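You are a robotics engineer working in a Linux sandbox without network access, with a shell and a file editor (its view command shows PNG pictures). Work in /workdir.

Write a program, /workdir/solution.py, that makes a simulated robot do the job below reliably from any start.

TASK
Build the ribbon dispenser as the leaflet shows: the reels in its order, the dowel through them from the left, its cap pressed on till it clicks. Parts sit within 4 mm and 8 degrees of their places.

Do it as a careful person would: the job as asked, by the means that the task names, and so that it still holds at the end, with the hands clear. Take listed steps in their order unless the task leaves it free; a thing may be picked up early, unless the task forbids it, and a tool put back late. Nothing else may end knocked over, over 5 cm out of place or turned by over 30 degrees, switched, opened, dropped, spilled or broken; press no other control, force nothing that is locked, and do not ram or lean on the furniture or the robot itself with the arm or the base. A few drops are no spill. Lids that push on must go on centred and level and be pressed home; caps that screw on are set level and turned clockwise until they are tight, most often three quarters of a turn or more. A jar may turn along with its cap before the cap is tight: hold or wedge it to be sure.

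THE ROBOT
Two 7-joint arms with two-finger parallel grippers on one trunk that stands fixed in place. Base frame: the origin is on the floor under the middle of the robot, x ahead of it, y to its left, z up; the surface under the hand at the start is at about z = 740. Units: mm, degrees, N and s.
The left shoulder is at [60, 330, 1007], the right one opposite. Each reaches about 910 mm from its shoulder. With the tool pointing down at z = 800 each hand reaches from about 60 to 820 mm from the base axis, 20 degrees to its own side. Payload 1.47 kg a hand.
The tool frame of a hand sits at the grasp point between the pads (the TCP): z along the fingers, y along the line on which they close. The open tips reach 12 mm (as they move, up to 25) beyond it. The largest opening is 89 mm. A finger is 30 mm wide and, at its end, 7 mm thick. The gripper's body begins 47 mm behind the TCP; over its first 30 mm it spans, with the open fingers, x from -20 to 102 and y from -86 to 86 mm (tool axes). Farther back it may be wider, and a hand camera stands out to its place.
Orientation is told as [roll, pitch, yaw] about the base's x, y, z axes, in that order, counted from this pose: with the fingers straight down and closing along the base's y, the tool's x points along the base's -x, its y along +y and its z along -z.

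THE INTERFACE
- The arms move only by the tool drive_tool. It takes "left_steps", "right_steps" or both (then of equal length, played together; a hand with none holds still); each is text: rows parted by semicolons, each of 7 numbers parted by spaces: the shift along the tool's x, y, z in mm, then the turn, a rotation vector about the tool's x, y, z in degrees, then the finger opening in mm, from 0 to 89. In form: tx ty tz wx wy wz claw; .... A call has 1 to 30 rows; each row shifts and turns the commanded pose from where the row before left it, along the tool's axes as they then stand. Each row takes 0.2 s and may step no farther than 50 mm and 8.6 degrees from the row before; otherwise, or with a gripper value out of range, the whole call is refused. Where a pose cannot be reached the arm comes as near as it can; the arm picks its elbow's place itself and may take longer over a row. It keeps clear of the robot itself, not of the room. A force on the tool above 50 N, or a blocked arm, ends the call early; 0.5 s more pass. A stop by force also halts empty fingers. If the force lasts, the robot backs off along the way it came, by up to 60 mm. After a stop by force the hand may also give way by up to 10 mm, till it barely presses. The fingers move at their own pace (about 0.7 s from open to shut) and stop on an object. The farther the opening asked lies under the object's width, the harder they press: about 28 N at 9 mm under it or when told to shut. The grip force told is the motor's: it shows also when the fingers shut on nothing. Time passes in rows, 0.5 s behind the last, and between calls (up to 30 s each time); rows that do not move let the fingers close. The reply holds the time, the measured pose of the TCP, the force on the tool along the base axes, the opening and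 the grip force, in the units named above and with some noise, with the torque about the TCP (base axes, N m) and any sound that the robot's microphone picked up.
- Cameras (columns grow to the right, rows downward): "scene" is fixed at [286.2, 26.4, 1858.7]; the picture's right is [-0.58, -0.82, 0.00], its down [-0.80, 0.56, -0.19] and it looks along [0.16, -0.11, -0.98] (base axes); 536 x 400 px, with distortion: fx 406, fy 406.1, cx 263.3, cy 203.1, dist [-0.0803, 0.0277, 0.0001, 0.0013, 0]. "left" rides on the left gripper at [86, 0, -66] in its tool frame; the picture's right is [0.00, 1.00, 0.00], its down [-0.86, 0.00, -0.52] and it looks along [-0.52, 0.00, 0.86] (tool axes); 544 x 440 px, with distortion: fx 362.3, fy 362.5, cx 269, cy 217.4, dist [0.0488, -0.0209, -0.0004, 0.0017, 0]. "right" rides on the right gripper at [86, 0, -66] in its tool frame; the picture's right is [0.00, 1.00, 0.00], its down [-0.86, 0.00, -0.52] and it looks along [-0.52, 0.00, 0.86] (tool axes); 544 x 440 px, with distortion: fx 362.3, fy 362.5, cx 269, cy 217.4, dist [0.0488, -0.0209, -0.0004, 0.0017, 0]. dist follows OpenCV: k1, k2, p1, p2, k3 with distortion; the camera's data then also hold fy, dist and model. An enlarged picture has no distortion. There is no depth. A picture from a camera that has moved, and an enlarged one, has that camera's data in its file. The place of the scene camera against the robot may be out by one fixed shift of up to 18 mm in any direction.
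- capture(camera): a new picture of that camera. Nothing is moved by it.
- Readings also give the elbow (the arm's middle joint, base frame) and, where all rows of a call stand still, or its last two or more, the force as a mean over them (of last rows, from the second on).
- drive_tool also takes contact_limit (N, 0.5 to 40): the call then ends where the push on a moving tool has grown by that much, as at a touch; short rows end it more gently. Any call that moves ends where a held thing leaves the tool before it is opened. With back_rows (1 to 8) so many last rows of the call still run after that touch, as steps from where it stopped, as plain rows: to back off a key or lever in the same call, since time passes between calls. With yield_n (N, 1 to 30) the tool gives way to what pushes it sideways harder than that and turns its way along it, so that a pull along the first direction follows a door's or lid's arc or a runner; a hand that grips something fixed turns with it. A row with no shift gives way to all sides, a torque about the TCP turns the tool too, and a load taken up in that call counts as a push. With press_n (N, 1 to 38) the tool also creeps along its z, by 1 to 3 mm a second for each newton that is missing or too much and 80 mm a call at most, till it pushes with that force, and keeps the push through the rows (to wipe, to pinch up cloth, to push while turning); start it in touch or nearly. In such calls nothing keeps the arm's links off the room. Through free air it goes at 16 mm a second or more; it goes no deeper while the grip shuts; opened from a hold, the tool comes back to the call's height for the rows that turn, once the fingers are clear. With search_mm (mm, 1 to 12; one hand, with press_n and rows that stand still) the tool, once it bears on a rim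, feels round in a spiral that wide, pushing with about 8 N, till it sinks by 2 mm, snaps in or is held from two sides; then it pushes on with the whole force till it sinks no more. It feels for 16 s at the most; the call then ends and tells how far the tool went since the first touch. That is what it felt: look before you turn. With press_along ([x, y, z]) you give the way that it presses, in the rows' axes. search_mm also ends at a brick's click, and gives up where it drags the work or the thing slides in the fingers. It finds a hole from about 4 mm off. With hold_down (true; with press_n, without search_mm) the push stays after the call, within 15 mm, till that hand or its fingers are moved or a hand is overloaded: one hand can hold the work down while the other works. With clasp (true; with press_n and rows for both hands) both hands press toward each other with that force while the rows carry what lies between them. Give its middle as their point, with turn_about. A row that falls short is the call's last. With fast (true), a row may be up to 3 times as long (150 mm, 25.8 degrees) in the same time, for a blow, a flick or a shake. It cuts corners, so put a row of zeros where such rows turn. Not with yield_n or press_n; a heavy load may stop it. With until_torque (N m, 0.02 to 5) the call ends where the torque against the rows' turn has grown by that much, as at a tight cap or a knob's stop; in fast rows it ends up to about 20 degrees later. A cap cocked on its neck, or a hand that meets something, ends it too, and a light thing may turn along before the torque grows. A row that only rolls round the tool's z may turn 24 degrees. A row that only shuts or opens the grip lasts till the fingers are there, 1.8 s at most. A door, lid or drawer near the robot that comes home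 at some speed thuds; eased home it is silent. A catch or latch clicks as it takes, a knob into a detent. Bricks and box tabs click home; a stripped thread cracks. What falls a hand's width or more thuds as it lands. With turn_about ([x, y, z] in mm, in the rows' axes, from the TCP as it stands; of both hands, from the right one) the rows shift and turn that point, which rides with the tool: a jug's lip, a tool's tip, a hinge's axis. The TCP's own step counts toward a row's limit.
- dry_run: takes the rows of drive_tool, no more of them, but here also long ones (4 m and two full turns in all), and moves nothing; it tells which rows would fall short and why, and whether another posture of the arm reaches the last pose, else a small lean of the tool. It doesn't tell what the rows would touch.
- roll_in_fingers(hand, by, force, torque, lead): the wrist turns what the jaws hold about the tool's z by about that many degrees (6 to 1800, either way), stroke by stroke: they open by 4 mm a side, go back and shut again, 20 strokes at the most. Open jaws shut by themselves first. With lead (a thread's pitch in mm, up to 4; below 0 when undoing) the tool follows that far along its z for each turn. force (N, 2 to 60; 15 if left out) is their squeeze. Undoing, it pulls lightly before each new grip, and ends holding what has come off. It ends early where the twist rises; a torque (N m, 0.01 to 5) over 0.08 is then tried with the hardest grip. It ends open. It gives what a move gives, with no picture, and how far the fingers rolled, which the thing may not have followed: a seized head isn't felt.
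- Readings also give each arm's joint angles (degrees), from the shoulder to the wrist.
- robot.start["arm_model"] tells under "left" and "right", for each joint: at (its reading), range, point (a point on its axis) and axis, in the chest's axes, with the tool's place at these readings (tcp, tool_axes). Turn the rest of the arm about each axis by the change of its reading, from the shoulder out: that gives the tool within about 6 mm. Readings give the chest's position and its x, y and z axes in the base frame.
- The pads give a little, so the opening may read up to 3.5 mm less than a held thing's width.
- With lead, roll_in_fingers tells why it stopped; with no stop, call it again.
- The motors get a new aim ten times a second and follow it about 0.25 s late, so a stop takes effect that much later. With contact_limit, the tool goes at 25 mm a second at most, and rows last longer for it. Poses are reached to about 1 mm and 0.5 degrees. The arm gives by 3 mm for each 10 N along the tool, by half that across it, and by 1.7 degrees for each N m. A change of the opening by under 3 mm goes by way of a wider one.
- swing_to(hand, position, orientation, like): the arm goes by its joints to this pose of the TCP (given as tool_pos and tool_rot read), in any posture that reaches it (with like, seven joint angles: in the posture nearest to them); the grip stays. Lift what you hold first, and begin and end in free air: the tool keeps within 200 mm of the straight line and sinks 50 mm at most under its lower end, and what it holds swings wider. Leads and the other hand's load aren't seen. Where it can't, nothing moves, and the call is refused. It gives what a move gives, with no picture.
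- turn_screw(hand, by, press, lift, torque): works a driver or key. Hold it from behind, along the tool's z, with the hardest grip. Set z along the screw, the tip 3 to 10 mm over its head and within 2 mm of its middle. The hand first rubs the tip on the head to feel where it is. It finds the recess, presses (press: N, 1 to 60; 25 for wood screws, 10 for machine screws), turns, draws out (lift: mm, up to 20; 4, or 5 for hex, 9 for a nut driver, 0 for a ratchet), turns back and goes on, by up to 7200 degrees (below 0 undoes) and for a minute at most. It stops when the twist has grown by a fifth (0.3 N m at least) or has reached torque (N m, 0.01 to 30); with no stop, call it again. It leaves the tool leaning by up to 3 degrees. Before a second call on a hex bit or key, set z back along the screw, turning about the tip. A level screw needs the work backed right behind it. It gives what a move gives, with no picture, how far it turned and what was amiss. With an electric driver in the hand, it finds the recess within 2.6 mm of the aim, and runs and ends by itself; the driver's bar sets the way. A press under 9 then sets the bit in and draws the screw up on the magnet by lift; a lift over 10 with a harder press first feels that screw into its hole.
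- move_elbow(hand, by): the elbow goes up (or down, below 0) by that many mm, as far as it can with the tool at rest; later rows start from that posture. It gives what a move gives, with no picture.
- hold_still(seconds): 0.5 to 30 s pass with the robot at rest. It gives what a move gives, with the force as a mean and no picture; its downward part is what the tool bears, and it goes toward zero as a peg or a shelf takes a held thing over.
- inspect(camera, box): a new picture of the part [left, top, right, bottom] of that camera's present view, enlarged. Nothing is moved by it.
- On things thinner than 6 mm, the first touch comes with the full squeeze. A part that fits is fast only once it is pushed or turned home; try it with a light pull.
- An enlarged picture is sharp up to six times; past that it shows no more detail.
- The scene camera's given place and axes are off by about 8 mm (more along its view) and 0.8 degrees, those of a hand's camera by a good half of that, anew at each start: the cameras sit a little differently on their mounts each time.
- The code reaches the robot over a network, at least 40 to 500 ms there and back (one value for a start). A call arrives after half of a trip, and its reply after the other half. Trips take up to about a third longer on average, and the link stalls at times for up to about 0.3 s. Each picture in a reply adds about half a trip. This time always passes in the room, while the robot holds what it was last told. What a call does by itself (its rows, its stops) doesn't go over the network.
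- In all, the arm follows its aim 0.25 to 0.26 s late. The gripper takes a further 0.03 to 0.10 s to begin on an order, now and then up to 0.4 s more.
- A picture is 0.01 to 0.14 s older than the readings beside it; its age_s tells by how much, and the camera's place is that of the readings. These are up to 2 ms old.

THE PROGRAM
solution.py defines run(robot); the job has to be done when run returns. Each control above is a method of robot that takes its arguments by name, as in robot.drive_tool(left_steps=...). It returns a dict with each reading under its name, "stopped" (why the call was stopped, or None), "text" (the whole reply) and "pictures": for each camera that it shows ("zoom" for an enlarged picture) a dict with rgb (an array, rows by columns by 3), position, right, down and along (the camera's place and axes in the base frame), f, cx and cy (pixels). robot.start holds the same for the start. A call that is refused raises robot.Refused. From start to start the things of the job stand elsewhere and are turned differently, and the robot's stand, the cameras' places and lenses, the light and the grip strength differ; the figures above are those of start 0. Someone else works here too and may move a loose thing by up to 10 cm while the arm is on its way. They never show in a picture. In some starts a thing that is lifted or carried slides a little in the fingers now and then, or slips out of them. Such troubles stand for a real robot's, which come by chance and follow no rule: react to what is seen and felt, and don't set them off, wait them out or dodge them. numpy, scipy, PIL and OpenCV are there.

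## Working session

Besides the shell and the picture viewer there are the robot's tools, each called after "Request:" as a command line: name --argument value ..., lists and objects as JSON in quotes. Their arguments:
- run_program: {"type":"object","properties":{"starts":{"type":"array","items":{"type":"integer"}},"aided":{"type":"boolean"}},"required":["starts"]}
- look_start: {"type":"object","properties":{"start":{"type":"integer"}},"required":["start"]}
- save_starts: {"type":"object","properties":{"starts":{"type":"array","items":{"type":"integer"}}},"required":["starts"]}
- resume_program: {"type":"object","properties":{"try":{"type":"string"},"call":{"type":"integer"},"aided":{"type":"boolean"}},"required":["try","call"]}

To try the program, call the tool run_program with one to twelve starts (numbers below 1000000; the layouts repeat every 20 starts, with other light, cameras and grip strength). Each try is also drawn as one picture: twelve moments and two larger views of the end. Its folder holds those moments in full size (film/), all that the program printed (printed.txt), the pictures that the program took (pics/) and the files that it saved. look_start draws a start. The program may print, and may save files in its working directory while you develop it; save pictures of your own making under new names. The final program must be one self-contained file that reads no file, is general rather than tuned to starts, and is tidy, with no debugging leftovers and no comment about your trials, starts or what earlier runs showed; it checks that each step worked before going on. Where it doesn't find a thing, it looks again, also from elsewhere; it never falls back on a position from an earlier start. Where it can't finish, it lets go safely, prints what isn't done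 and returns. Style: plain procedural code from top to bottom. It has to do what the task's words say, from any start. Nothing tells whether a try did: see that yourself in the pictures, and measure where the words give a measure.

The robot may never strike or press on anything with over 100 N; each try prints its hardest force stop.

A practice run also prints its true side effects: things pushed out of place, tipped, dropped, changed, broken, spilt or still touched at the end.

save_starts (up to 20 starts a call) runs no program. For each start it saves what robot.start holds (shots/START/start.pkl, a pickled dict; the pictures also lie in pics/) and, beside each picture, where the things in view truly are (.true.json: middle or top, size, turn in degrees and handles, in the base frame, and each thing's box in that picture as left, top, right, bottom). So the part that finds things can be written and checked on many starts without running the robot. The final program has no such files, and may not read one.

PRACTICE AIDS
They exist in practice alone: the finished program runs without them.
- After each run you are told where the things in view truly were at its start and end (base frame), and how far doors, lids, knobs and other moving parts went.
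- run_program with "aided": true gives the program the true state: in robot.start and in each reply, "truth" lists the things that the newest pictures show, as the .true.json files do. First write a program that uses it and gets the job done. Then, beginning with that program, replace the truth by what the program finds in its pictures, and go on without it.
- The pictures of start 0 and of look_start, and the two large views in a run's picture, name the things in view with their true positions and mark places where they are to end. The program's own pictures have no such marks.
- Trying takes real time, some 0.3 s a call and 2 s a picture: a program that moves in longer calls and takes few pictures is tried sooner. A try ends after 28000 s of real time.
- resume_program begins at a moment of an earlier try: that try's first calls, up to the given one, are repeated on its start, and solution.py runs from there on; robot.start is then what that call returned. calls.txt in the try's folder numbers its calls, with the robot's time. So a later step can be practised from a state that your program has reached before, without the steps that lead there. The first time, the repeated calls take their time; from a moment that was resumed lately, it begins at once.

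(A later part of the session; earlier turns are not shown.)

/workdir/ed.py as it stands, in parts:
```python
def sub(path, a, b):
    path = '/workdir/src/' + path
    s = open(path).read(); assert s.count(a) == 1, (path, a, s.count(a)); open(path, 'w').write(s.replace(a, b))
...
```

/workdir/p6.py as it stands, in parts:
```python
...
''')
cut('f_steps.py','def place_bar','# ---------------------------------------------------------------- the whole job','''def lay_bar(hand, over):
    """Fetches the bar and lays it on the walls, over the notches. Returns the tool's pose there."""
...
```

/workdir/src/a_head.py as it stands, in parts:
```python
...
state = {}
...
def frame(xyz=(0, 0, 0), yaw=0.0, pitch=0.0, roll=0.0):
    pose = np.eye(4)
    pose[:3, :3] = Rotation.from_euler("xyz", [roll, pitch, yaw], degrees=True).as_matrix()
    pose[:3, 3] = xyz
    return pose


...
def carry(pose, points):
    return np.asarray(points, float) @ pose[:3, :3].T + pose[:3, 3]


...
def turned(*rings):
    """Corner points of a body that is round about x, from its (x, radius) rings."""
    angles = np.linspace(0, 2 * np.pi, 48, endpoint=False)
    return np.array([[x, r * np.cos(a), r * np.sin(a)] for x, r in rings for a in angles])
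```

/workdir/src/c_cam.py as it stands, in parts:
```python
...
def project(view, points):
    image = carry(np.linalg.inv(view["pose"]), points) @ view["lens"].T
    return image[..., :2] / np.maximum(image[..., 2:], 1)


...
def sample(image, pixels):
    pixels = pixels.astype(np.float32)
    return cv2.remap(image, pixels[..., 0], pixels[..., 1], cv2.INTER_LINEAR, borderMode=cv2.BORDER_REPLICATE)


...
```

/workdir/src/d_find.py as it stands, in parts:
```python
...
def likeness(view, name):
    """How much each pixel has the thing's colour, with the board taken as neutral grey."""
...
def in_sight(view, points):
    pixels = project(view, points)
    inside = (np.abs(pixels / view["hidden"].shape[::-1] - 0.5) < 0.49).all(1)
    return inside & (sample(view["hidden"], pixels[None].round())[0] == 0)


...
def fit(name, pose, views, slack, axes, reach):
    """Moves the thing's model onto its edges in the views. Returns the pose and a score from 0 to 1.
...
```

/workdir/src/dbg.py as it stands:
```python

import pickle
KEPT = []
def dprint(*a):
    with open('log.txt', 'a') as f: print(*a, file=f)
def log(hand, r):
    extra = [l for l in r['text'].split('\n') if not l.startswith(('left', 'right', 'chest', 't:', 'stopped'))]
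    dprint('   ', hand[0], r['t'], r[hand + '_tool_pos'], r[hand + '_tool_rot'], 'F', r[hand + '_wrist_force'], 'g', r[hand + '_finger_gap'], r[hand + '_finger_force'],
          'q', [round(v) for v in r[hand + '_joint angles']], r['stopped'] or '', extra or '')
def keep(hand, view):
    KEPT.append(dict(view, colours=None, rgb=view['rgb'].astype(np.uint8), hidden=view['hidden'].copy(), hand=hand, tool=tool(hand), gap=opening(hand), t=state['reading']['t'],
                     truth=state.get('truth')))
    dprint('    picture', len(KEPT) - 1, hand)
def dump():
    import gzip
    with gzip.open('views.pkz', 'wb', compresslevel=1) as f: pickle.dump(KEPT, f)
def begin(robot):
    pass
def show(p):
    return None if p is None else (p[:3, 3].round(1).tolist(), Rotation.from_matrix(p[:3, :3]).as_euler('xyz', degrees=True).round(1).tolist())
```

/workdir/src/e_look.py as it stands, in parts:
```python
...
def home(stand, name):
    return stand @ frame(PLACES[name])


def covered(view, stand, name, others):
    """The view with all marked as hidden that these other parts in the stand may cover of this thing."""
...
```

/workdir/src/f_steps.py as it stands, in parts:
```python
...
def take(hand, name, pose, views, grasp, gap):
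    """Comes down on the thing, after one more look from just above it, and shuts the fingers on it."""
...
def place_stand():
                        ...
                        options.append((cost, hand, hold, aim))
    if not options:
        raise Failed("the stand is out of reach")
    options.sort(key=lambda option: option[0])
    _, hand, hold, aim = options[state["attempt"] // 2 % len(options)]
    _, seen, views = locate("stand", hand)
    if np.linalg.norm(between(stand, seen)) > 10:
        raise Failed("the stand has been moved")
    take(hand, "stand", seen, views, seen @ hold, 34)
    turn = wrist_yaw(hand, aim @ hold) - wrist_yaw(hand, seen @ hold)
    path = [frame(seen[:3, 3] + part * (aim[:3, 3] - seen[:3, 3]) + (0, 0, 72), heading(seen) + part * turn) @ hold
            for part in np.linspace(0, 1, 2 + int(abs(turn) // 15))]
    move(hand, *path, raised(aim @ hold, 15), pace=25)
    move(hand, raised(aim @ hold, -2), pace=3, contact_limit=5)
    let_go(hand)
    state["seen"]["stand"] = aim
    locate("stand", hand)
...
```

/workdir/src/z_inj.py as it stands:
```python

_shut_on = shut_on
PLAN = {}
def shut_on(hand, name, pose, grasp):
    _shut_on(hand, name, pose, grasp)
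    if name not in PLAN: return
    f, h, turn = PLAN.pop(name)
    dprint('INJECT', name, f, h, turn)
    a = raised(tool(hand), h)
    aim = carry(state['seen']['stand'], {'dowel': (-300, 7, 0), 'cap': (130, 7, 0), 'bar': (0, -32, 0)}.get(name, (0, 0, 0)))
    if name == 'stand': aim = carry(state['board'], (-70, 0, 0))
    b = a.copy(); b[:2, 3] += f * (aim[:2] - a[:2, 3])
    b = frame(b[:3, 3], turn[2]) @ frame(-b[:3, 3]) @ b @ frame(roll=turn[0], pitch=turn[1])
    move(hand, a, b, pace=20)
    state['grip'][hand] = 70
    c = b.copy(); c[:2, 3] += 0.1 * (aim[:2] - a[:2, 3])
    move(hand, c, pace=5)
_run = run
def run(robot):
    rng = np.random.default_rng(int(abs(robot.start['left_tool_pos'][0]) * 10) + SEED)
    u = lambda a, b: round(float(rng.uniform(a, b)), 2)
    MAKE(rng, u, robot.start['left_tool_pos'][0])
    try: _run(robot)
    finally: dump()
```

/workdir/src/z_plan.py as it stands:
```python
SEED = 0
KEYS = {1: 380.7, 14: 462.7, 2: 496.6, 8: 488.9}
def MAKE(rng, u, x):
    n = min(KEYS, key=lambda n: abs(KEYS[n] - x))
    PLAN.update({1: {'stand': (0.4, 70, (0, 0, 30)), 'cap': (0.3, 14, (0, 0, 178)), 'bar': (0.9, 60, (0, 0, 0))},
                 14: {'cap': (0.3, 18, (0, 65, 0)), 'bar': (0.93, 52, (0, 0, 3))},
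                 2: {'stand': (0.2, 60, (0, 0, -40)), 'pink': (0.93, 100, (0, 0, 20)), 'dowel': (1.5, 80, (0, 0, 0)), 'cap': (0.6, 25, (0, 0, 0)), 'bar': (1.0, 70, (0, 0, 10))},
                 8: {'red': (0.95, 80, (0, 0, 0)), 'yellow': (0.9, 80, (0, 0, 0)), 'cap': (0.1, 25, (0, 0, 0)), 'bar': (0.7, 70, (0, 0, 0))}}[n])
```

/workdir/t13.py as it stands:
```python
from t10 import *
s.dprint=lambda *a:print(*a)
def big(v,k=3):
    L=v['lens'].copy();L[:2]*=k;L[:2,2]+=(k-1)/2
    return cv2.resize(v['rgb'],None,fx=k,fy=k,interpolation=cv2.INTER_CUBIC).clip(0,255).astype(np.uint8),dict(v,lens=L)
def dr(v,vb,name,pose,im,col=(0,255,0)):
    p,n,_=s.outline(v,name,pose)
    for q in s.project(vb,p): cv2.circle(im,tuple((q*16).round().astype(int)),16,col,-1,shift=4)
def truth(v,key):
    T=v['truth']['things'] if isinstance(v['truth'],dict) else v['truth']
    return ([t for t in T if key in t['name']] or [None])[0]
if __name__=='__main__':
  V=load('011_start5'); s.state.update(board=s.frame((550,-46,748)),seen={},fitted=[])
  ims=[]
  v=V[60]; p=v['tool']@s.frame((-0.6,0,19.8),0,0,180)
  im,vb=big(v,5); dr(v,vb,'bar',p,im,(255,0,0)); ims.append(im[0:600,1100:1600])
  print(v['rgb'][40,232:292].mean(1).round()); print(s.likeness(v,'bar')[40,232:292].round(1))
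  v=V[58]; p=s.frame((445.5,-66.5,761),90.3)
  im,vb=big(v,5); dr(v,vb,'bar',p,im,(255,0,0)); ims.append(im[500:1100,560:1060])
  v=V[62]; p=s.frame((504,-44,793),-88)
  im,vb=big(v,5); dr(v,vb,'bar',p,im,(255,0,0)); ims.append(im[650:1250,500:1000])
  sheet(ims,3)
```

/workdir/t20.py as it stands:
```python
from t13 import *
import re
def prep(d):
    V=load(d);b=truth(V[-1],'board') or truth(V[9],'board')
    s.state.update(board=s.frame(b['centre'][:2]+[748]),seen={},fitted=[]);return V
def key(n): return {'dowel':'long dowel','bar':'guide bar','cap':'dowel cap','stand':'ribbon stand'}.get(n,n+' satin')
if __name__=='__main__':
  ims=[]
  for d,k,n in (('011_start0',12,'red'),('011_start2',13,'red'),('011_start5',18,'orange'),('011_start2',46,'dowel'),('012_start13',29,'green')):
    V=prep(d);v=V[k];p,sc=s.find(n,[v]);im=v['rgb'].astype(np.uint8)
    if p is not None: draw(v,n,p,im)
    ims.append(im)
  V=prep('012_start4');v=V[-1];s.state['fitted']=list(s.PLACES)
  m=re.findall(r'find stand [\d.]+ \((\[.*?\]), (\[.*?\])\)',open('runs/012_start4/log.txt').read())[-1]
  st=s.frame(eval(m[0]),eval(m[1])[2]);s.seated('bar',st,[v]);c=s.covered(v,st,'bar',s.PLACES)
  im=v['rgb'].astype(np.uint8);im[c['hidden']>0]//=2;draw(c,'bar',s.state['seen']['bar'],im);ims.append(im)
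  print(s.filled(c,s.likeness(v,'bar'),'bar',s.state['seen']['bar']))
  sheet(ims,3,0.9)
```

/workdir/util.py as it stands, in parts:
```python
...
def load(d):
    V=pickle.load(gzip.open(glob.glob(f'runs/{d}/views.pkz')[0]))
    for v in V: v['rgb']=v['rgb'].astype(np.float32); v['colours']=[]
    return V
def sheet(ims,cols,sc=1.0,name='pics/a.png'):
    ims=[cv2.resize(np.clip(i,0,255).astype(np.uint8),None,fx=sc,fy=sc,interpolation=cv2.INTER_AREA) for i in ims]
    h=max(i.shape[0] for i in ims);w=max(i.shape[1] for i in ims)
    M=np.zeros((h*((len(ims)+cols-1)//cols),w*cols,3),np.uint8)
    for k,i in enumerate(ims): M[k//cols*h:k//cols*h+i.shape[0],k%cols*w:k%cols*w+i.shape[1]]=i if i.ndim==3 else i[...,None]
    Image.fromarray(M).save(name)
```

Request:
resume_program --try "016_start14" --call 381 --aided true

```text
start 14: the program ran to its end; ended at 1019 s after 125 calls; force stops 0; side effects: none; picture: runs/017_start14/film.png
truly, at the start (base frame, mm): ribbon stand middle [529.0, -182.0, 774.0], turned 66.0 degrees; red satin reel middle [562.0, 110.0, 781.0], turned -178.0 degrees; orange satin reel middle [555.0, -413.0, 781.0], turned -178.0 degrees; yellow satin reel middle [561.0, 20.0, 781.0], turned -178.0 degrees; green satin reel middle [562.0, 155.0, 781.0], turned -178.0 degrees; blue satin reel middle [555.0, -458.0, 781.0], turned -178.0 degrees; purple satin reel middle [556.0, -368.0, 781.0], turned -178.0 degrees; pink satin reel middle [561.0, 65.0, 781.0], turned -178.0 degrees; long dowel middle [406.0, 62.0, 765.0], turned -86.0 degrees; guide bar middle [343.0, -180.0, 761.0], turned -91.0 degrees; dowel cap middle [401.0, -402.0, 764.0], turned -91.0 degrees; grey project board middle [448.0, -162.0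, 757.0], turned -91.0 degrees; leaflet middle [823.0, -184.0, 873.0], turned -101.0 degrees
truly, at the end (base frame, mm): ribbon stand middle [426.0, -226.0, 774.0], turned -93.0 degrees; red satin reel middle [437.0, -157.0, 781.0], turned 177.0 degrees; orange satin reel middle [437.0, -179.0, 782.0], turned 177.0 degrees; yellow satin reel middle [436.0, -225.0, 777.0], turned 116.0 degrees; green satin reel middle [435.0, -223.0, 813.0], turned 173.0 degrees; blue satin reel middle [475.0, 7.0, 757.0], turned -90.0 degrees; purple satin reel middle [432.0, -274.0, 782.0], turned 177.0 degrees; pink satin reel middle [561.0, 65.0, 782.0], turned -1.0 degrees; long dowel middle [442.0, -26.0, 757.0], turned 90.0 degrees; guide bar middle [343.0, -180.0, 761.0], turned -91.0 degrees; dowel cap middle [401.0, -402.0, 764.0], turned -91.0 degrees; grey project board middle [449.0, -162.0, 757.0], turned -91.0 degrees
Trouble: the fingers met something on the way to the stand
Trouble: the fingers met something on the way to the stand
Trouble: the fingers met something on the way to the stand
Trouble: the fingers met something on the way to the stand
Trouble: the fingers met something on the way to the stand
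Trouble: the fingers met something on the way to the stand
Not done: red, orange, yellow, green, blue, purple, pink, dowel, cap, bar
```

Request:
resume_program --try "016_start2" --call 274 --aided true

```text
start 2: the program ran to its end; ended at 812 s after 119 calls; force stops 0; side effects: none; picture: runs/018_start2/film.png
truly, at the start (base frame, mm): ribbon stand middle [621.0, -157.0, 774.0], turned -72.0 degrees; red satin reel middle [659.0, 199.0, 781.0], turned -179.0 degrees; orange satin reel middle [666.0, -323.0, 781.0], turned -179.0 degrees; yellow satin reel middle [661.0, 109.0, 781.0], turned -179.0 degrees; green satin reel middle [659.0, 244.0, 781.0], turned -179.0 degrees; blue satin reel middle [666.0, -368.0, 781.0], turned -179.0 degrees; purple satin reel middle [665.0, -278.0, 781.0], turned -179.0 degrees; pink satin reel middle [660.0, 154.0, 781.0], turned -179.0 degrees; long dowel middle [505.0, 148.0, 765.0], turned -85.0 degrees; guide bar middle [448.0, -96.0, 761.0], turned -89.0 degrees; dowel cap middle [511.0, -316.0, 764.0], turned -89.0 degrees; grey project board middle [553.0, -75.0, 757.0], turned -89.0 degrees
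truly, at the end (base frame, mm): ribbon stand middle [534.0, -65.0, 774.0], turned -89.0 degrees; red satin reel middle [542.0, 5.0, 782.0], turned -179.0 degrees; orange satin reel middle [541.0, -17.0, 782.0], turned -179.0 degrees; yellow satin reel middle [538.0, -40.0, 782.0], turned -179.0 degrees; green satin reel middle [541.0, -64.0, 781.0], turned -165.0 degrees; blue satin reel middle [544.0, -88.0, 782.0], turned -178.0 degrees; purple satin reel middle [545.0, -112.0, 782.0], turned -179.0 degrees; pink satin reel middle [802.0, -110.0, 749.0], turned 68.0 degrees; long dowel middle [505.0, 148.0, 765.0], turned -85.0 degrees; guide bar middle [448.0, -96.0, 761.0], turned -89.0 degrees; dowel cap middle [511.0, -316.0, 764.0], turned -89.0 degrees
Trouble: the pink is out of reach
Trouble: the pink is out of reach
Trouble: the pink is out of reach
Trouble: the pink is out of reach
Trouble: the pink is out of reach
Trouble: the pink is out of reach
Not done: pink, dowel, cap, bar
```

View /workdir/runs/017_start14/film.png

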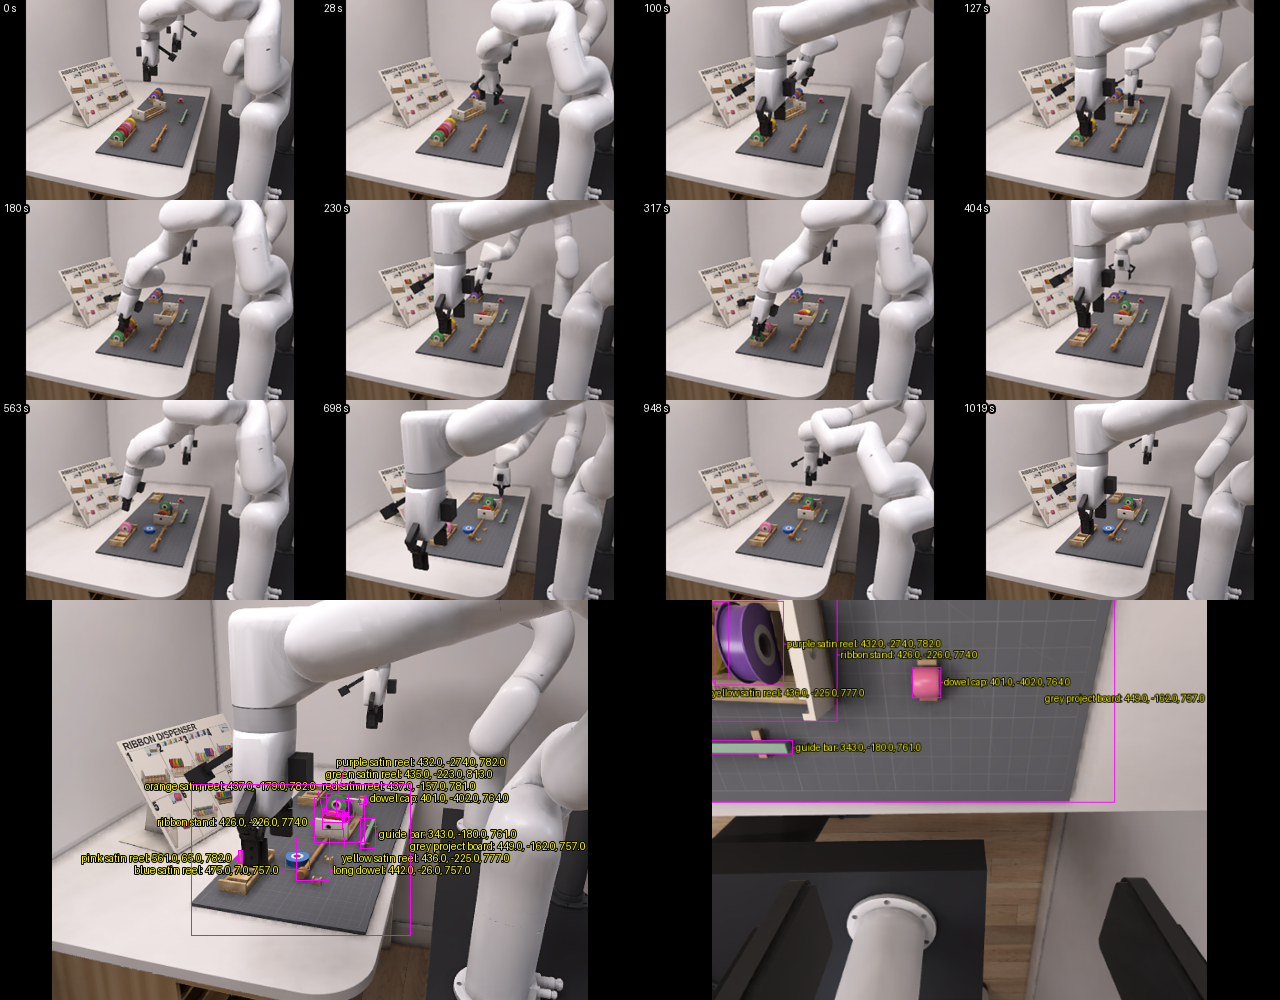

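```bash
cd /workdir && grep -vE "picture|elbow" runs/017_start14/log.txt | sed -e 's/ q \[[^]]*\]//' | cut -c1-130 | grep -vE "^    [lr] [0-9.]+ .* [0-9.]+ +$" | grep -E "stand|TROU|stopped" | head -14; echo; grep -E "pink|TROU" runs/018_start2/log.txt | cut -c1-120 | head -12; echo; sed -n '1,/again red/p' runs/016_start14/log.txt | grep -E "stand"
```

```text
find stand laid out 0.83 ([425.9, -225.4, 748.0], [0.0, 0.0, -92.7])
find stand laid out 0.88 ([425.8, -225.6, 748.0], [0.0, 0.0, -92.8])
find stand anyhow 0.54 ([553.3, 97.4, 748.0], [0.0, 0.0, -91.4])
find stand hint 0.8 ([425.7, -225.6, 748.0], [0.0, 0.0, -92.7])
find stand anyhow 0.79 ([425.7, -225.7, 748.0], [0.0, 0.0, -92.6])
    r 830.2 [421.0, -311.4, 824.8] [-0.1, 0.1, 177.5] F [-0.6, -0.3, 0.6] g 33.5 0.0 stopped in row 6 (right hand): the force on t
TROUBLE 832.2 the fingers met something on the way to the stand
find stand anyhow 0.8 ([425.9, -225.7, 748.0], [0.0, 0.0, -92.6])
find stand anyhow 0.76 ([425.8, -225.6, 748.0], [0.0, 0.0, -92.7])
    r 868.5 [421.7, -312.5, 825.3] [0.0, -0.1, 177.2] F [-1.8, -0.9, 1.5] g 33.7 0.0 stopped in row 6 (right hand): the force on t
TROUBLE 870.3 the fingers met something on the way to the stand
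find stand hint 0.8 ([426.0, -225.7, 748.0], [0.0, 0.0, -92.6])
find stand anyhow 0.78 ([425.7, -225.6, 748.0], [0.0, 0.0, -92.6])
    r 899.4 [428.9, -140.8, 833.5] [0.2, 0.1, 177.5] F [0.5, -0.5, 0.9] g 34.7 0.1 stopped in row 4 (right hand): the force on the

find pink anyhow 0.48 ([499.4, -314.3, 779.0], [-0.3, -0.7, 87.3])
find pink anyhow 0.53 ([511.5, -320.5, 779.0], [0.2, 0.3, -5.4])
find pink anyhow 0.0 None
find pink anyhow 0.58 ([511.6, -319.9, 779.0], [0.2, 0.1, -6.0])
find pink anyhow 0.49 ([499.4, -313.8, 779.0], [-0.3, -0.9, 86.1])
find pink anyhow 0.0 None
find pink anyhow 0.88 ([800.1, -108.1, 759.8], [-37.3, 89.4, -37.5])
find pink hint 0.93 ([802.2, -110.4, 750.4], [-136.2, 85.8, -137.1])
TROUBLE 714.1 the pink is out of reach
find pink hint 0.97 ([801.7, -109.7, 749.9], [178.5, 89.7, 42.0])
TROUBLE 731.1 the pink is out of reach
find pink hint 0.97 ([801.9, -109.6, 749.9], [43.0, 89.7, 84.6])

find stand laid out 0.96 ([527.3, -181.0, 748.0], [0.0, 0.0, 66.5])
find stand laid out 1.0 ([527.4, -181.3, 748.0], [0.0, 0.0, 66.4])
find stand laid out 0.91 ([525.3, -183.3, 748.0], [0.0, 0.0, 66.0])
find stand hint 0.89 ([528.0, -181.8, 748.0], [0.0, 0.0, 66.5])
find stand hint 0.9 ([527.6, -181.6, 748.0], [0.0, 0.0, 66.4])
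find stand hint 0.94 ([428.7, -158.6, 748.0], [0.0, 0.0, -90.6])
```

```bash
cd /workdir && python - <<'E'
from ed import *
sub('f_steps.py','take(hand, "stand", seen, views, seen @ hold, 34)','take(hand, "stand", seen, views, seen @ hold, 20 if state["fitted"] else 34)')
import pickle
k={n:pickle.load(open(f'shots/{n}/start.pkl','rb'))['left_tool_pos'][0] for n in (7,13,4)}
print(k)
open('src/z_plan.py','w').write('''SEED = 0
KEYS = %r
def MAKE(rng, u, x):
    n = min(KEYS, key=lambda n: abs(KEYS[n] - x))
    PLAN.update({7: {'cap': (0.3, 18, (0, 65, 0)), 'bar': (0.92, 48, (0, 0, 1))},
                 13: {'pink': (0.6, 100, (0, 0, 0)), 'dowel': (0.3, 80, (0, 0, 0)), 'cap': (0.9, 20, (0, 0, 0)), 'bar': (1.0, 60, (0, 0, 10))},
                 4: {'green': (0.3, 80, (0, 0, 0)), 'blue': (0.5, 80, (0, 0, 0)), 'cap': (0.4, 25, (0, 65, 0)), 'bar': (0.97, 50, (0, 0, 0))}}[n])
''' % k)
E
./mk.sh e_look.py dbg.py f_steps.py z_inj.py z_plan.py; python -c "import solution"; for r in 1 8; do sed -n '/INJECT bar/,$p' runs/016_start$r/log.txt | grep -vE "^    |elbow|seated (red|ora|yel|gre|blu|pur|pin)" | cut -c1-120; done
```

```text
{7: 383.3, 13: 459.6, 4: 454.1}
INJECT bar 0.9 60 (0, 0, 0)
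TROUBLE 747.0 the bar slipped out of the fingers
find stand hint 0.92 ([376.3, -10.4, 748.0], [0.0, 0.0, -90.6])
find stand hint 0.91 ([376.3, -9.9, 748.0], [0.0, 0.0, -90.5])
seated bar -0.04 [  3.6  -7.5 -11.2  -0.   -8.4  -1.2]
find bar hint 0.91 ([336.9, -16.8, 783.7], [-2.0, 17.2, 90.1])
again bar 0.99 [ 0.1 -0.1  0.2  0.   0.3  0.1] ([337.0, -16.7, 783.9], [0.0, 17.4, 90.2])
held bar 0.6 [ 1.1  0.2  0.7  0.  -0.7  0. ]
find stand hint 0.91 ([376.3, -9.5, 748.0], [0.0, 0.0, -90.5])
seated bar 0.0 [ 1.   0.7  0.4 -0.  -0.1  0. ]
find bar hint 0.97 ([344.9, -10.6, 793.6], [-0.9, 0.1, 89.5])
again bar 0.95 [-0.2 -0.1  0.3  0.   0.  -0. ] ([345.0, -10.8, 793.9], [0.0, 0.1, 89.5])
TROUBLE 829.5 the fingers met something on the way to the bar
find stand hint 0.98 ([376.4, -10.5, 748.0], [0.0, 0.0, -90.5])
find stand hint 0.99 ([376.5, -10.5, 748.0], [0.0, 0.0, -90.5])
seated bar 0.99 [ 1.   0.6  0.1 -0.  -0.1  0. ]
INJECT bar 0.7 70 (0, 0, 0)
TROUBLE 749.9 the bar slipped out of the fingers
find stand hint 0.99 ([525.7, -8.7, 748.0], [0.0, 0.0, -89.5])
find stand hint 0.93 ([524.9, -8.2, 748.0], [0.0, 0.0, -89.1])
seated bar -0.0 [-0.4 -5.2  2.5 -0.  -0.7  0.1]
find bar hint 0.98 ([456.7, -20.0, 752.9], [6.1, 0.4, 90.2])
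find bar hint 0.99 ([457.0, -20.3, 752.1], [-0.8, -0.1, 90.2])
again bar 0.99 [-0.3 -0.   0.  -0.  -0.  -0.1] ([457.0, -20.6, 752.2], [0.0, -0.2, 90.1])
held bar 0.9 [-0.1 -0.6 -0.3  0.   0.6 -0. ]
find stand hint 0.98 ([525.0, -8.4, 748.0], [0.0, 0.0, -89.1])
seated bar 0.99 [-1.3  0.1  0.2 -0.   0.1 -0.1]
```

Request:
run_program --starts '[7,13,4]' --aided true

```text
start 7: the program ran to its end; ended at 805 s after 495 calls; force stops 0; side effects: none; picture: runs/019_start7/film.png
truly, at the start (base frame, mm): ribbon stand middle [461.0, -131.0, 774.0], turned 87.0 degrees; red satin reel middle [505.0, 170.0, 781.0], turned -176.0 degrees; orange satin reel middle [513.0, -353.0, 781.0], turned -176.0 degrees; yellow satin reel middle [506.0, 80.0, 781.0], turned -176.0 degrees; green satin reel middle [504.0, 215.0, 781.0], turned -176.0 degrees; blue satin reel middle [514.0, -398.0, 781.0], turned -176.0 degrees; purple satin reel middle [513.0, -308.0, 781.0], turned -176.0 degrees; pink satin reel middle [506.0, 125.0, 781.0], turned -176.0 degrees; long dowel middle [351.0, 118.0, 765.0], turned -85.0 degrees; guide bar middle [295.0, -126.0, 761.0], turned -89.0 degrees; dowel cap middle [358.0, -346.0, 764.0], turned -89.0 degrees; grey project board middle [399.0, -104.0, 757.0], turned -89.0 degrees
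truly, at the end (base frame, mm): ribbon stand middle [386.0, -82.0, 774.0], turned -88.0 degrees; red satin reel middle [393.0, -11.0, 782.0], turned -178.0 degrees; orange satin reel middle [393.0, -36.0, 781.0], turned -178.0 degrees; yellow satin reel middle [394.0, -58.0, 782.0], turned -178.0 degrees; green satin reel middle [395.0, -82.0, 782.0], turned -178.0 degrees; blue satin reel middle [396.0, -106.0, 782.0], turned -178.0 degrees; purple satin reel middle [396.0, -130.0, 781.0], turned -178.0 degrees; pink satin reel middle [397.0, -153.0, 782.0], turned -178.0 degrees; long dowel middle [393.0, -78.0, 781.0], turned 1.0 degrees; guide bar middle [354.0, -83.0, 793.0], turned -88.0 degrees; dowel cap middle [396.0, -184.0, 781.0], turned 2.0 degrees; grey project board middle [399.0, -104.0, 757.0], turned -89.0 degrees
Trouble: the fingers missed the stand
Trouble: the cap slipped out of the fingers
Trouble: the bar slipped out of the fingers
The dispenser is built.

start 13: the program ran to its end; ended at 781 s after 414 calls; force stops 0; side effects: none; picture: runs/019_start13/film.png
truly, at the start (base frame, mm): ribbon stand middle [524.0, -163.0, 774.0], turned 163.0 degrees; red satin reel middle [558.0, 191.0, 781.0], turned -180.0 degrees; orange satin reel middle [558.0, -331.0, 781.0], turned -180.0 degrees; yellow satin reel middle [558.0, 101.0, 781.0], turned -180.0 degrees; green satin reel middle [558.0, 236.0, 781.0], turned -180.0 degrees; blue satin reel middle [558.0, -376.0, 781.0], turned -180.0 degrees; purple satin reel middle [558.0, -286.0, 781.0], turned -180.0 degrees; pink satin reel middle [558.0, 146.0, 781.0], turned -180.0 degrees; long dowel middle [403.0, 142.0, 765.0], turned -86.0 degrees; guide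 bar middle [343.0, -101.0, 761.0], turned -90.0 degrees; dowel cap middle [403.0, -322.0, 764.0], turned -90.0 degrees; grey project board middle [448.0, -81.0, 757.0], turned -90.0 degrees; leaflet middle [829.0, 22.0, 873.0], turned -105.0 degrees
truly, at the end (base frame, mm): ribbon stand middle [433.0, -76.0, 774.0], turned -90.0 degrees; red satin reel middle [442.0, -6.0, 782.0], turned -179.0 degrees; orange satin reel middle [442.0, -28.0, 782.0], turned -180.0 degrees; yellow satin reel middle [442.0, -52.0, 782.0], turned 180.0 degrees; green satin reel middle [442.0, -77.0, 782.0], turned -180.0 degrees; blue satin reel middle [443.0, -99.0, 782.0], turned -180.0 degrees; purple satin reel middle [443.0, -123.0, 782.0], turned -180.0 degrees; pink satin reel middle [440.0, -147.0, 781.0], turned -179.0 degrees; long dowel middle [520.0, 150.0, 757.0], turned -176.0 degrees; guide bar middle [343.0, -101.0, 761.0], turned -90.0 degrees; dowel cap middle [403.0, -322.0, 764.0], turned -90.0 degrees; grey project board middle [448.0, -81.0, 757.0], turned -90.0 degrees
Trouble: the pink slipped out of the fingers
Trouble: the dowel slipped out of the fingers
Trouble: the fingers met something on the way to the dowel
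Trouble: the fingers met something on the way to the dowel
Trouble: the fingers met something on the way to the dowel
Trouble: the fingers met something on the way to the dowel
Trouble: the fingers met something on the way to the dowel
Not done: dowel, cap, bar

start 4: the program ran to its end; ended at 917 s after 526 calls; force stops 0; side effects: none; picture: runs/019_start4/film.png
truly, at the start (base frame, mm): ribbon stand middle [592.0, -76.0, 774.0], turned -91.0 degrees; red satin reel middle [708.0, 284.0, 781.0], turned 179.0 degrees; orange satin reel middle [703.0, -238.0, 781.0], turned 179.0 degrees; yellow satin reel middle [707.0, 194.0, 781.0], turned 179.0 degrees; green satin reel middle [708.0, 329.0, 781.0], turned 179.0 degrees; blue satin reel middle [702.0, -283.0, 781.0], turned 179.0 degrees; purple satin reel middle [703.0, -193.0, 781.0], turned 179.0 degrees; pink satin reel middle [707.0, 239.0, 781.0], turned 179.0 degrees; long dowel middle [552.0, 236.0, 765.0], turned -86.0 degrees; guide bar middle [490.0, -6.0, 761.0], turned -91.0 degrees; dowel cap middle [548.0, -227.0, 764.0], turned -91.0 degrees
truly, at the end (base frame, mm): ribbon stand middle [582.0, -1.0, 774.0], turned -92.0 degrees; red satin reel middle [592.0, 68.0, 782.0], turned 178.0 degrees; orange satin reel middle [592.0, 46.0, 782.0], turned 178.0 degrees; yellow satin reel middle [591.0, 22.0, 782.0], turned 178.0 degrees; green satin reel middle [589.0, -2.0, 782.0], turned -2.0 degrees; blue satin reel middle [588.0, -26.0, 781.0], turned 178.0 degrees; purple satin reel middle [589.0, -48.0, 782.0], turned 178.0 degrees; pink satin reel middle [588.0, -72.0, 781.0], turned 178.0 degrees; long dowel middle [589.0, 3.0, 781.0], turned -2.0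 degrees; guide bar middle [549.0, 0.0, 793.0], turned -92.0 degrees; dowel cap middle [585.0, -103.0, 781.0], turned -2.0 degrees
Trouble: the red slipped out of the fingers
Trouble: the green slipped out of the fingers
Trouble: the blue slipped out of the fingers
Trouble: the cap slipped out of the fingers
Trouble: the right arm was stopped: stopped in row 12 (right hand): the arm was blocked (forearm on something outside); the commanded pose is now the measured one
Trouble: the bar slipped out of the fingers
The dispenser is built.
```

```bash
cd /workdir && f(){ grep -vE "elbow" | sed -e 's/ q \[[^]]*\]//' | cut -c1-140 | grep -vE "^    [lr] [0-9.]+ .* [0-9.]+ +$"; }; echo == 13; sed -n '/INJECT dowel/,$p' runs/019_start13/log.txt | f | grep -vE "seated|find stand" | head -24; echo == 4;  grep -B7 -A2 "TROUBLE.*blocked" runs/019_start4/log.txt | cut -c1-170; echo == 7; grep -B14 "TROUBLE.*missed" runs/019_start7/log.txt | cut -c1-140;  sed -n '/INJECT bar/,$p' runs/019_start7/log.txt | grep -E "bar" | cut -c1-120; sed -n '/INJECT bar/,$p' runs/019_start4/log.txt | grep -E "bar" | cut -c1-120; sed -n '/INJECT cap/,$p' runs/019_start7/log.txt | grep -E "cap|hole" | cut -c1-120;  grep -B6 "seated bar 0.0 " runs/016_start1/log.txt | grep picture
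```

```text
== 13
INJECT dowel 0.3 80 (0, 0, 0)
TROUBLE 582.7 the dowel slipped out of the fingers
    picture 73 right
    picture 74 right
    picture 75 left
    picture 76 left
find dowel anyhow 0.0 None
    picture 77 left
find dowel laid out 0.91 ([519.6, 149.4, 762.9], [0.0, -0.2, -87.5])
    picture 78 left
    picture 79 left
find dowel hint 0.83 ([520.0, 149.9, 757.1], [-0.5, 1.9, -87.4])
    picture 80 left
again dowel 0.93 [ 0.3 -0.3 -0.6 -0.   0.2  0. ] ([519.6, 149.7, 756.5], [0.0, 2.1, -87.3])
    l 630.0 [515.3, 254.2, 798.9] [0.2, 1.7, -87.3] F [-0.2, -0.2, -0.8] g 33.3 0.0 stopped in row 6 (left hand): the force on the tool chan
TROUBLE 631.9 the fingers met something on the way to the dowel
    picture 81 right
    picture 82 right
    picture 83 left
    picture 84 left
find dowel hint 0.83 ([519.7, 150.0, 756.7], [-0.3, 1.9, -87.4])
    picture 85 left
again dowel 0.93 [ 0.3 -0.   0.  -0.   0.2 -0. ] ([519.7, 149.7, 756.7], [-0.0, 2.1, -87.4])
    l 665.7 [515.9, 254.2, 797.8] [0.0, 2.2, -87.5] F [-1.0, -0.5, 2.5] g 44.1 0.1 stopped in row 6 (left hand): the force on the tool chang
== 4
    picture 96 right
again cap 0.95 [ 0.5  0.2  0.   0.   0.  -0.4] ([566.0, -203.2, 758.5], [160.9, -88.6, 65.6])
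    r 660.5 [580.6, -186.9, 821.1] [0.6, -19.6, -133.4] F [0.6, 1.6, 0.5] g 35.6 0.1 q [-7, 42, 35, 88, -31, 78, -10]  
    r 663.6 [570.5, -198.6, 777.9] [0.4, -19.2, -133.8] F [0.3, -0.2, -0.3] g 35.6 0.0 q [-8, 43, 34, 94, -32, 71, -8]  
    r 665.0 [570.5, -198.5, 778.0] [0.4, -19.2, -133.8] F [0.8, -0.9, -0.6] g 23.8 27.0 q [-8, 43, 34, 94, -32, 71, -8]  
    r 666.8 [570.1, -197.9, 823.7] [0.4, -19.2, -133.8] F [0.0, 0.0, -0.5] g 23.8 28.1 q [-9, 38, 35, 93, -30, 76, -10]  
    r 670.6 [608.9, -185.0, 858.5] [-2.7, 38.1, -95.0] F [0.7, -0.4, -0.2] g 23.8 27.9 q [-50, 46, 62, 110, -2, 43, -83] stopped in row 12 (right hand): the arm was block
TROUBLE 670.6 the right arm was stopped: stopped in row 12 (right hand): the arm was blocked (forearm on something outside); the commanded pose is now the measured one
    l 671.6 [380.3, 429.3, 999.2] [0.3, 0.0, -179.7] F [-0.8, 0.2, -0.6] g 88.7 0.1 q [43, -44, -47, 136, -31, 79, 12]  ['stops so far: 1']
   elbow 54
== 7
    r 96.7 [380.5, -430.2, 1002.0] [-0.2, 0.1, 179.8] F [-0.6, 0.0, -0.1] g 88.8 0.1 q [-1, -28, -14, 137, -7, 71, -11]  
    l 101.3 [459.8, -133.3, 927.1] [0.1, 0.0, 177.9] F [-0.1, 0.5, -0.3] g 88.8 0.1 q [33, 31, 21, 83, -12, 68, 54]  
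    picture 13 left
    l 103.2 [407.6, -130.7, 918.8] [-0.1, 20.0, 178.1] F [-0.6, 0.1, 0.5] g 88.8 0.0 q [42, 17, 18, 109, -30, 48, 75]  
    picture 14 left
find stand hint 0.9 ([460.5, -130.3, 748.0], [0.0, 0.0, 87.7])
    l 105.9 [462.5, -43.0, 847.3] [0.0, -0.1, 177.6] F [-0.1, 0.7, 0.5] g 33.7 0.0 q [26, 24, 18, 108, -10, 50, 47]  
    l 106.8 [464.9, -44.0, 843.8] [0.0, -0.1, 177.6] F [0.4, 0.2, -0.4] g 33.7 0.1 q [26, 25, 18, 107, -10, 50, 47]  
    l 107.8 [463.8, -45.1, 845.7] [0.0, -0.1, 177.6] F [-0.6, 0.4, 0.2] g 33.7 0.1 q [26, 24, 18, 107, -10, 50, 47]  
    l 108.7 [463.9, -44.2, 844.8] [0.0, -0.1, 177.6] F [0.0, 0.6, 0.0] g 33.7 0.0 q [26, 24, 18, 107, -10, 50, 47]  
    l 111.7 [466.1, -43.1, 800.1] [0.0, 0.4, 177.6] F [0.0, 0.1, -0.3] g 33.7 0.1 q [27, 29, 17, 109, -12, 44, 48]  
    l 112.6 [464.0, -44.0, 799.9] [0.0, -0.1, 178.1] F [-0.2, 0.0, -0.5] g 33.7 0.0 q [27, 29, 17, 108, -12, 44, 49]  
    l 114.0 [464.0, -44.0, 799.8] [0.0, -0.1, 178.1] F [-0.3, 0.6, 0.0] g 0.0 22.9 q [27, 29, 17, 108, -12, 44, 49]  
    l 115.3 [464.0, -44.0, 799.8] [0.0, -0.1, 178.1] F [0.5, -0.9, -0.2] g 33.9 0.1 q [27, 29, 17, 108, -12, 44, 49]  
TROUBLE 115.3 the fingers missed the stand
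INJECT bar 0.92 48 (0, 0, 1)
TROUBLE 742.3 the bar slipped out of the fingers
seated bar -0.06 [  3.7  -6.9 -11.4   0.1 -16.4   0.6]
find bar hint 0.93 ([347.5, -94.4, 783.6], [-0.8, 17.5, 93.1])
again bar 0.98 [-0.1  0.1 -0.2  0.  -0.1 -0.1] ([347.4, -94.5, 783.4], [-0.0, 17.5, 93.0])
held bar 0.76 [-1.9  0.2  0.  -0.   0.5  0. ]
seated bar 0.99 [-1.   0.3  0.1 -0.   0.  -0.1]
INJECT bar 0.97 50 (0, 0, 0)
TROUBLE 856.0 the bar slipped out of the fingers
seated bar 0.99 [  5.6  -0.  -10.2   0.  -15.7   0.2]
find bar hint 0.95 ([548.8, -4.9, 781.5], [-2.6, -16.3, -91.5])
again bar 0.97 [-0.1  0.2  0.4 -0.  -0.2  0.1] ([549.0, -4.7, 781.9], [-0.0, -16.5, -91.5])
held bar 0.65 [ 0.4  0.2  0.3  0.  -0.3  0. ]
seated bar 1.0 [ 1.3  0.2  0.3  0.  -0.2  0. ]
INJECT cap 0.3 18 (0, 65, 0)
TROUBLE 577.3 the cap slipped out of the fingers
find cap anyhow 0.83 ([371.7, -316.3, 758.6], [108.2, 88.2, -176.6])
again cap 0.85 [ 0.3  0.4  0.1  0.  -0.4 -0.5] ([372.1, -316.4, 758.9], [-140.1, -88.3, 23.5])
find cap hint 0.98 ([419.6, -257.2, 760.3], [1.2, -6.6, -88.5])
hole 0.79
again cap 1.0 [-0.   0.   0.2 -0.   0.2 -0.1] ([419.4, -256.6, 760.3], [-0.0, 0.2, -89.0])
held cap 0.98 [-0.3 -0.  -0.8 -0.  -0.2 -0. ]
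seated cap 1.0 [-0.3  0.4  0.   0.   0.  -0. ]
    picture 88 right
    picture 89 right
    picture 102 right
    picture 103 right
```

```bash
cd /workdir && grep -B3 "^hole" runs/019_start7/log.txt | grep picture; grep -B3 "^hole" runs/019_start4/log.txt runs/016_start{1,8}/log.txt | grep -E "picture|hole"; cat > t24.py <<'E'
from t20 import *
V=load('016_start1'); ims=[V[102]['rgb'],V[103]['rgb']]
def pic(d):
    L=open(f'runs/{d}/log.txt').read(); return int(re.findall(r'picture (\d+) right\nhole',L)[-1])
for d in ('019_start7','019_start4'):
    v=load(d)[pic(d)]; ims.append(cv2.resize(v['rgb'][150:330,160:380],(544,440),interpolation=cv2.INTER_CUBIC))
import glob
fs=sorted(glob.glob('runs/019_start4/film/*')); print(fs)
for f in fs[8:10]: ims.append(np.array(Image.open(f).convert('RGB').resize((544,408))))
sheet(ims,3,0.9)
E
rm -f pics/a.png; python t24.py
```

```text
    picture 77 right
    picture 90 right
runs/019_start4/log.txt-    picture 88 right
runs/019_start4/log.txt:hole 0.91
runs/019_start4/log.txt-    picture 108 right
runs/019_start4/log.txt:hole 0.79
runs/016_start1/log.txt-    picture 75 right
runs/016_start1/log.txt:hole 0.72
runs/016_start1/log.txt-    picture 83 right
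runs/016_start1/log.txt:hole 0.37
runs/016_start8/log.txt-    picture 79 right
runs/016_start8/log.txt:hole 0.91
runs/016_start8/log.txt-    picture 89 right
runs/016_start8/log.txt:hole 0.34
['runs/019_start4/film/00_0s.png', 'runs/019_start4/film/01_27s.png', 'runs/019_start4/film/02_97s.png', 'runs/019_start4/film/03_131s.png', 'runs/019_start4/film/04_167s.png', 'runs/019_start4/film/05_236s.png', 'runs/019_start4/film/06_294s.png', 'runs/019_start4/film/07_406s.png', 'runs/019_start4/film/08_506s.png', 'runs/019_start4/film/09_631s.png', 'runs/019_start4/film/10_868s.png', 'runs/019_start4/film/11_917s.png']
```

View /workdir/pics/a.png

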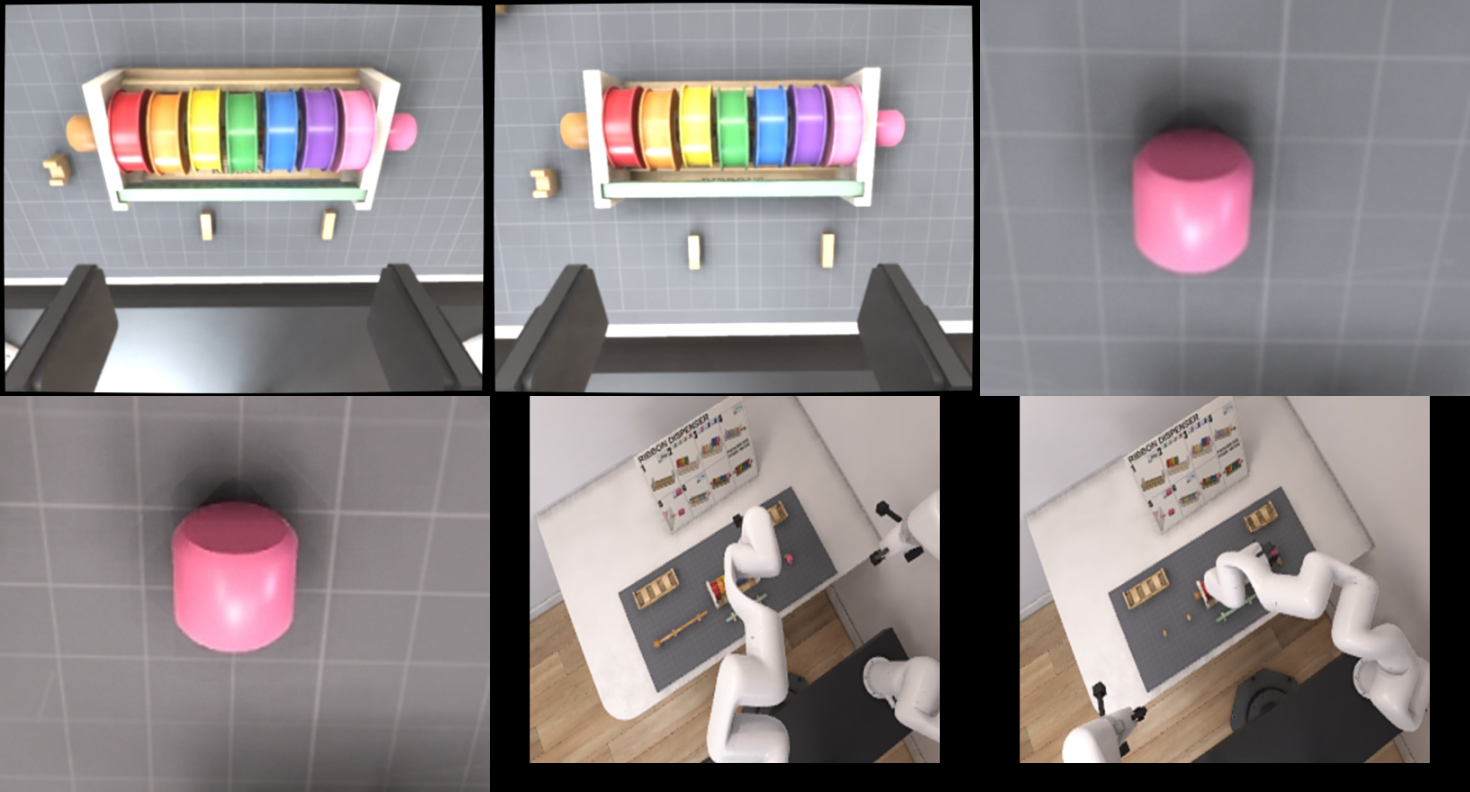

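```bash
cd /workdir && cat > t24.py <<'E'
from t20 import *
import os
s.dprint=lambda *a:None
def resid(v,p):
    x = 11 * np.sign(s.carry(np.linalg.inv(p), v["pose"][:3, 3])[0])
    face = s.turned(*[(x, radius) for radius in (1.5, 3, 4.5, 6, 7.5)])
    light=np.log(s.sample(v['rgb'], s.project(v, s.carry(p,face))[None])[0].sum(1))
    r=light-face@np.linalg.lstsq(face,light,rcond=None)[0]
    return x,round(float(r.std()),3)
res={-11:[],11:[]}
for d in sorted(glob.glob('runs/01[234569]_*')):
  d=os.path.basename(d)
  try: V=prep(d)
  except Exception as ex: continue
  L=open(f'runs/{d}/log.txt').read()
  for k,h in re.findall(r'picture (\d+) right\nhole ([\d.]+)',L):
    v=V[int(k)];t=truth(v,'dowel cap')
    m=re.findall(r'find cap [\w ]+ [\d.]+ \((\[.*?\]), (\[.*?\])\)',L[:L.index(f'picture {k} right')])[-1]
    p=s.frame(eval(m[0]),eval(m[1])[2]);p,sc=s.fit('cap',p,[v],(5,5,1,0,2,5),p,10)
    print(d,k,h,round(sc,2),resid(v,p)[1])
  for k,v in enumerate(V):
    t=truth(v,'dowel cap')
    if not t or t['centre'][2]>770 or t['centre'][2]<762 or t['yaw']>-80 or t['yaw']<-100: continue
    c=np.array(t['centre']); p=s.frame(c,t['yaw']); l=s.carry(np.linalg.inv(p),v['pose'][:3,3])
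    if np.linalg.norm(l)<330 and abs(l[0])/np.linalg.norm(l)>0.45 and s.in_sight(v,c[None])[0]:
        p,sc=s.fit('cap',p,[v],(5,5,1,0,2,5),p,10)
        if sc>0.7: x,r=resid(v,p); res[x].append(r)
print(np.percentile(res[-11],(0,10,50,100)),np.percentile(res[11],(0,50,90,100)))
V=prep('016_start1');s.state['fitted']=list(s.PLACES)[:-1];st=s.frame((376.3,-9.5,748),-90.5);s.state['seen']['stand']=st
for k in (102,103):
    c=s.covered(V[k],st,'bar',s.state['fitted']);like=s.likeness(c,'bar');p=s.home(st,'bar')@s.frame((1,.7,.4))
    px=s.project(c,s.carry(p,[(x,0,4.7) for x in range(-80,81,20)]))[None]
    print(s.sample(like,px).round(2),s.sample(c['rgb'],px).round()[0,::2].tolist())
E
python t24.py
```

```text
016_start1 75 0.72 0.68 0.076
016_start1 83 0.37 1.0 0.359
016_start14 83 0.9 0.93 0.016
016_start8 79 0.91 1.0 0.017
016_start8 89 0.34 1.0 0.344
019_start4 88 0.91 1.0 0.017
019_start4 108 0.79 1.0 0.049
019_start7 77 0.92 0.97 0.015
019_start7 90 0.79 1.0 0.043
[0.133 0.147 0.174 0.37 ] [0.011 0.015 0.017 0.02 ]
[[0.   0.   0.   0.   0.   0.39 0.29 1.   1.  ]] [[251.0, 255.0, 255.0], [255.0, 255.0, 255.0], [251.0, 255.0, 255.0], [240.0, 255.0, 252.0], [220.0, 254.0, 229.0]]
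[[0.   0.   0.   0.   0.   0.   0.24 0.3  1.  ]] [[255.0, 255.0, 255.0], [255.0, 254.0, 255.0], [254.0, 254.0, 254.0], [247.0, 254.0, 254.0], [231.0, 255.0, 241.0]]
```

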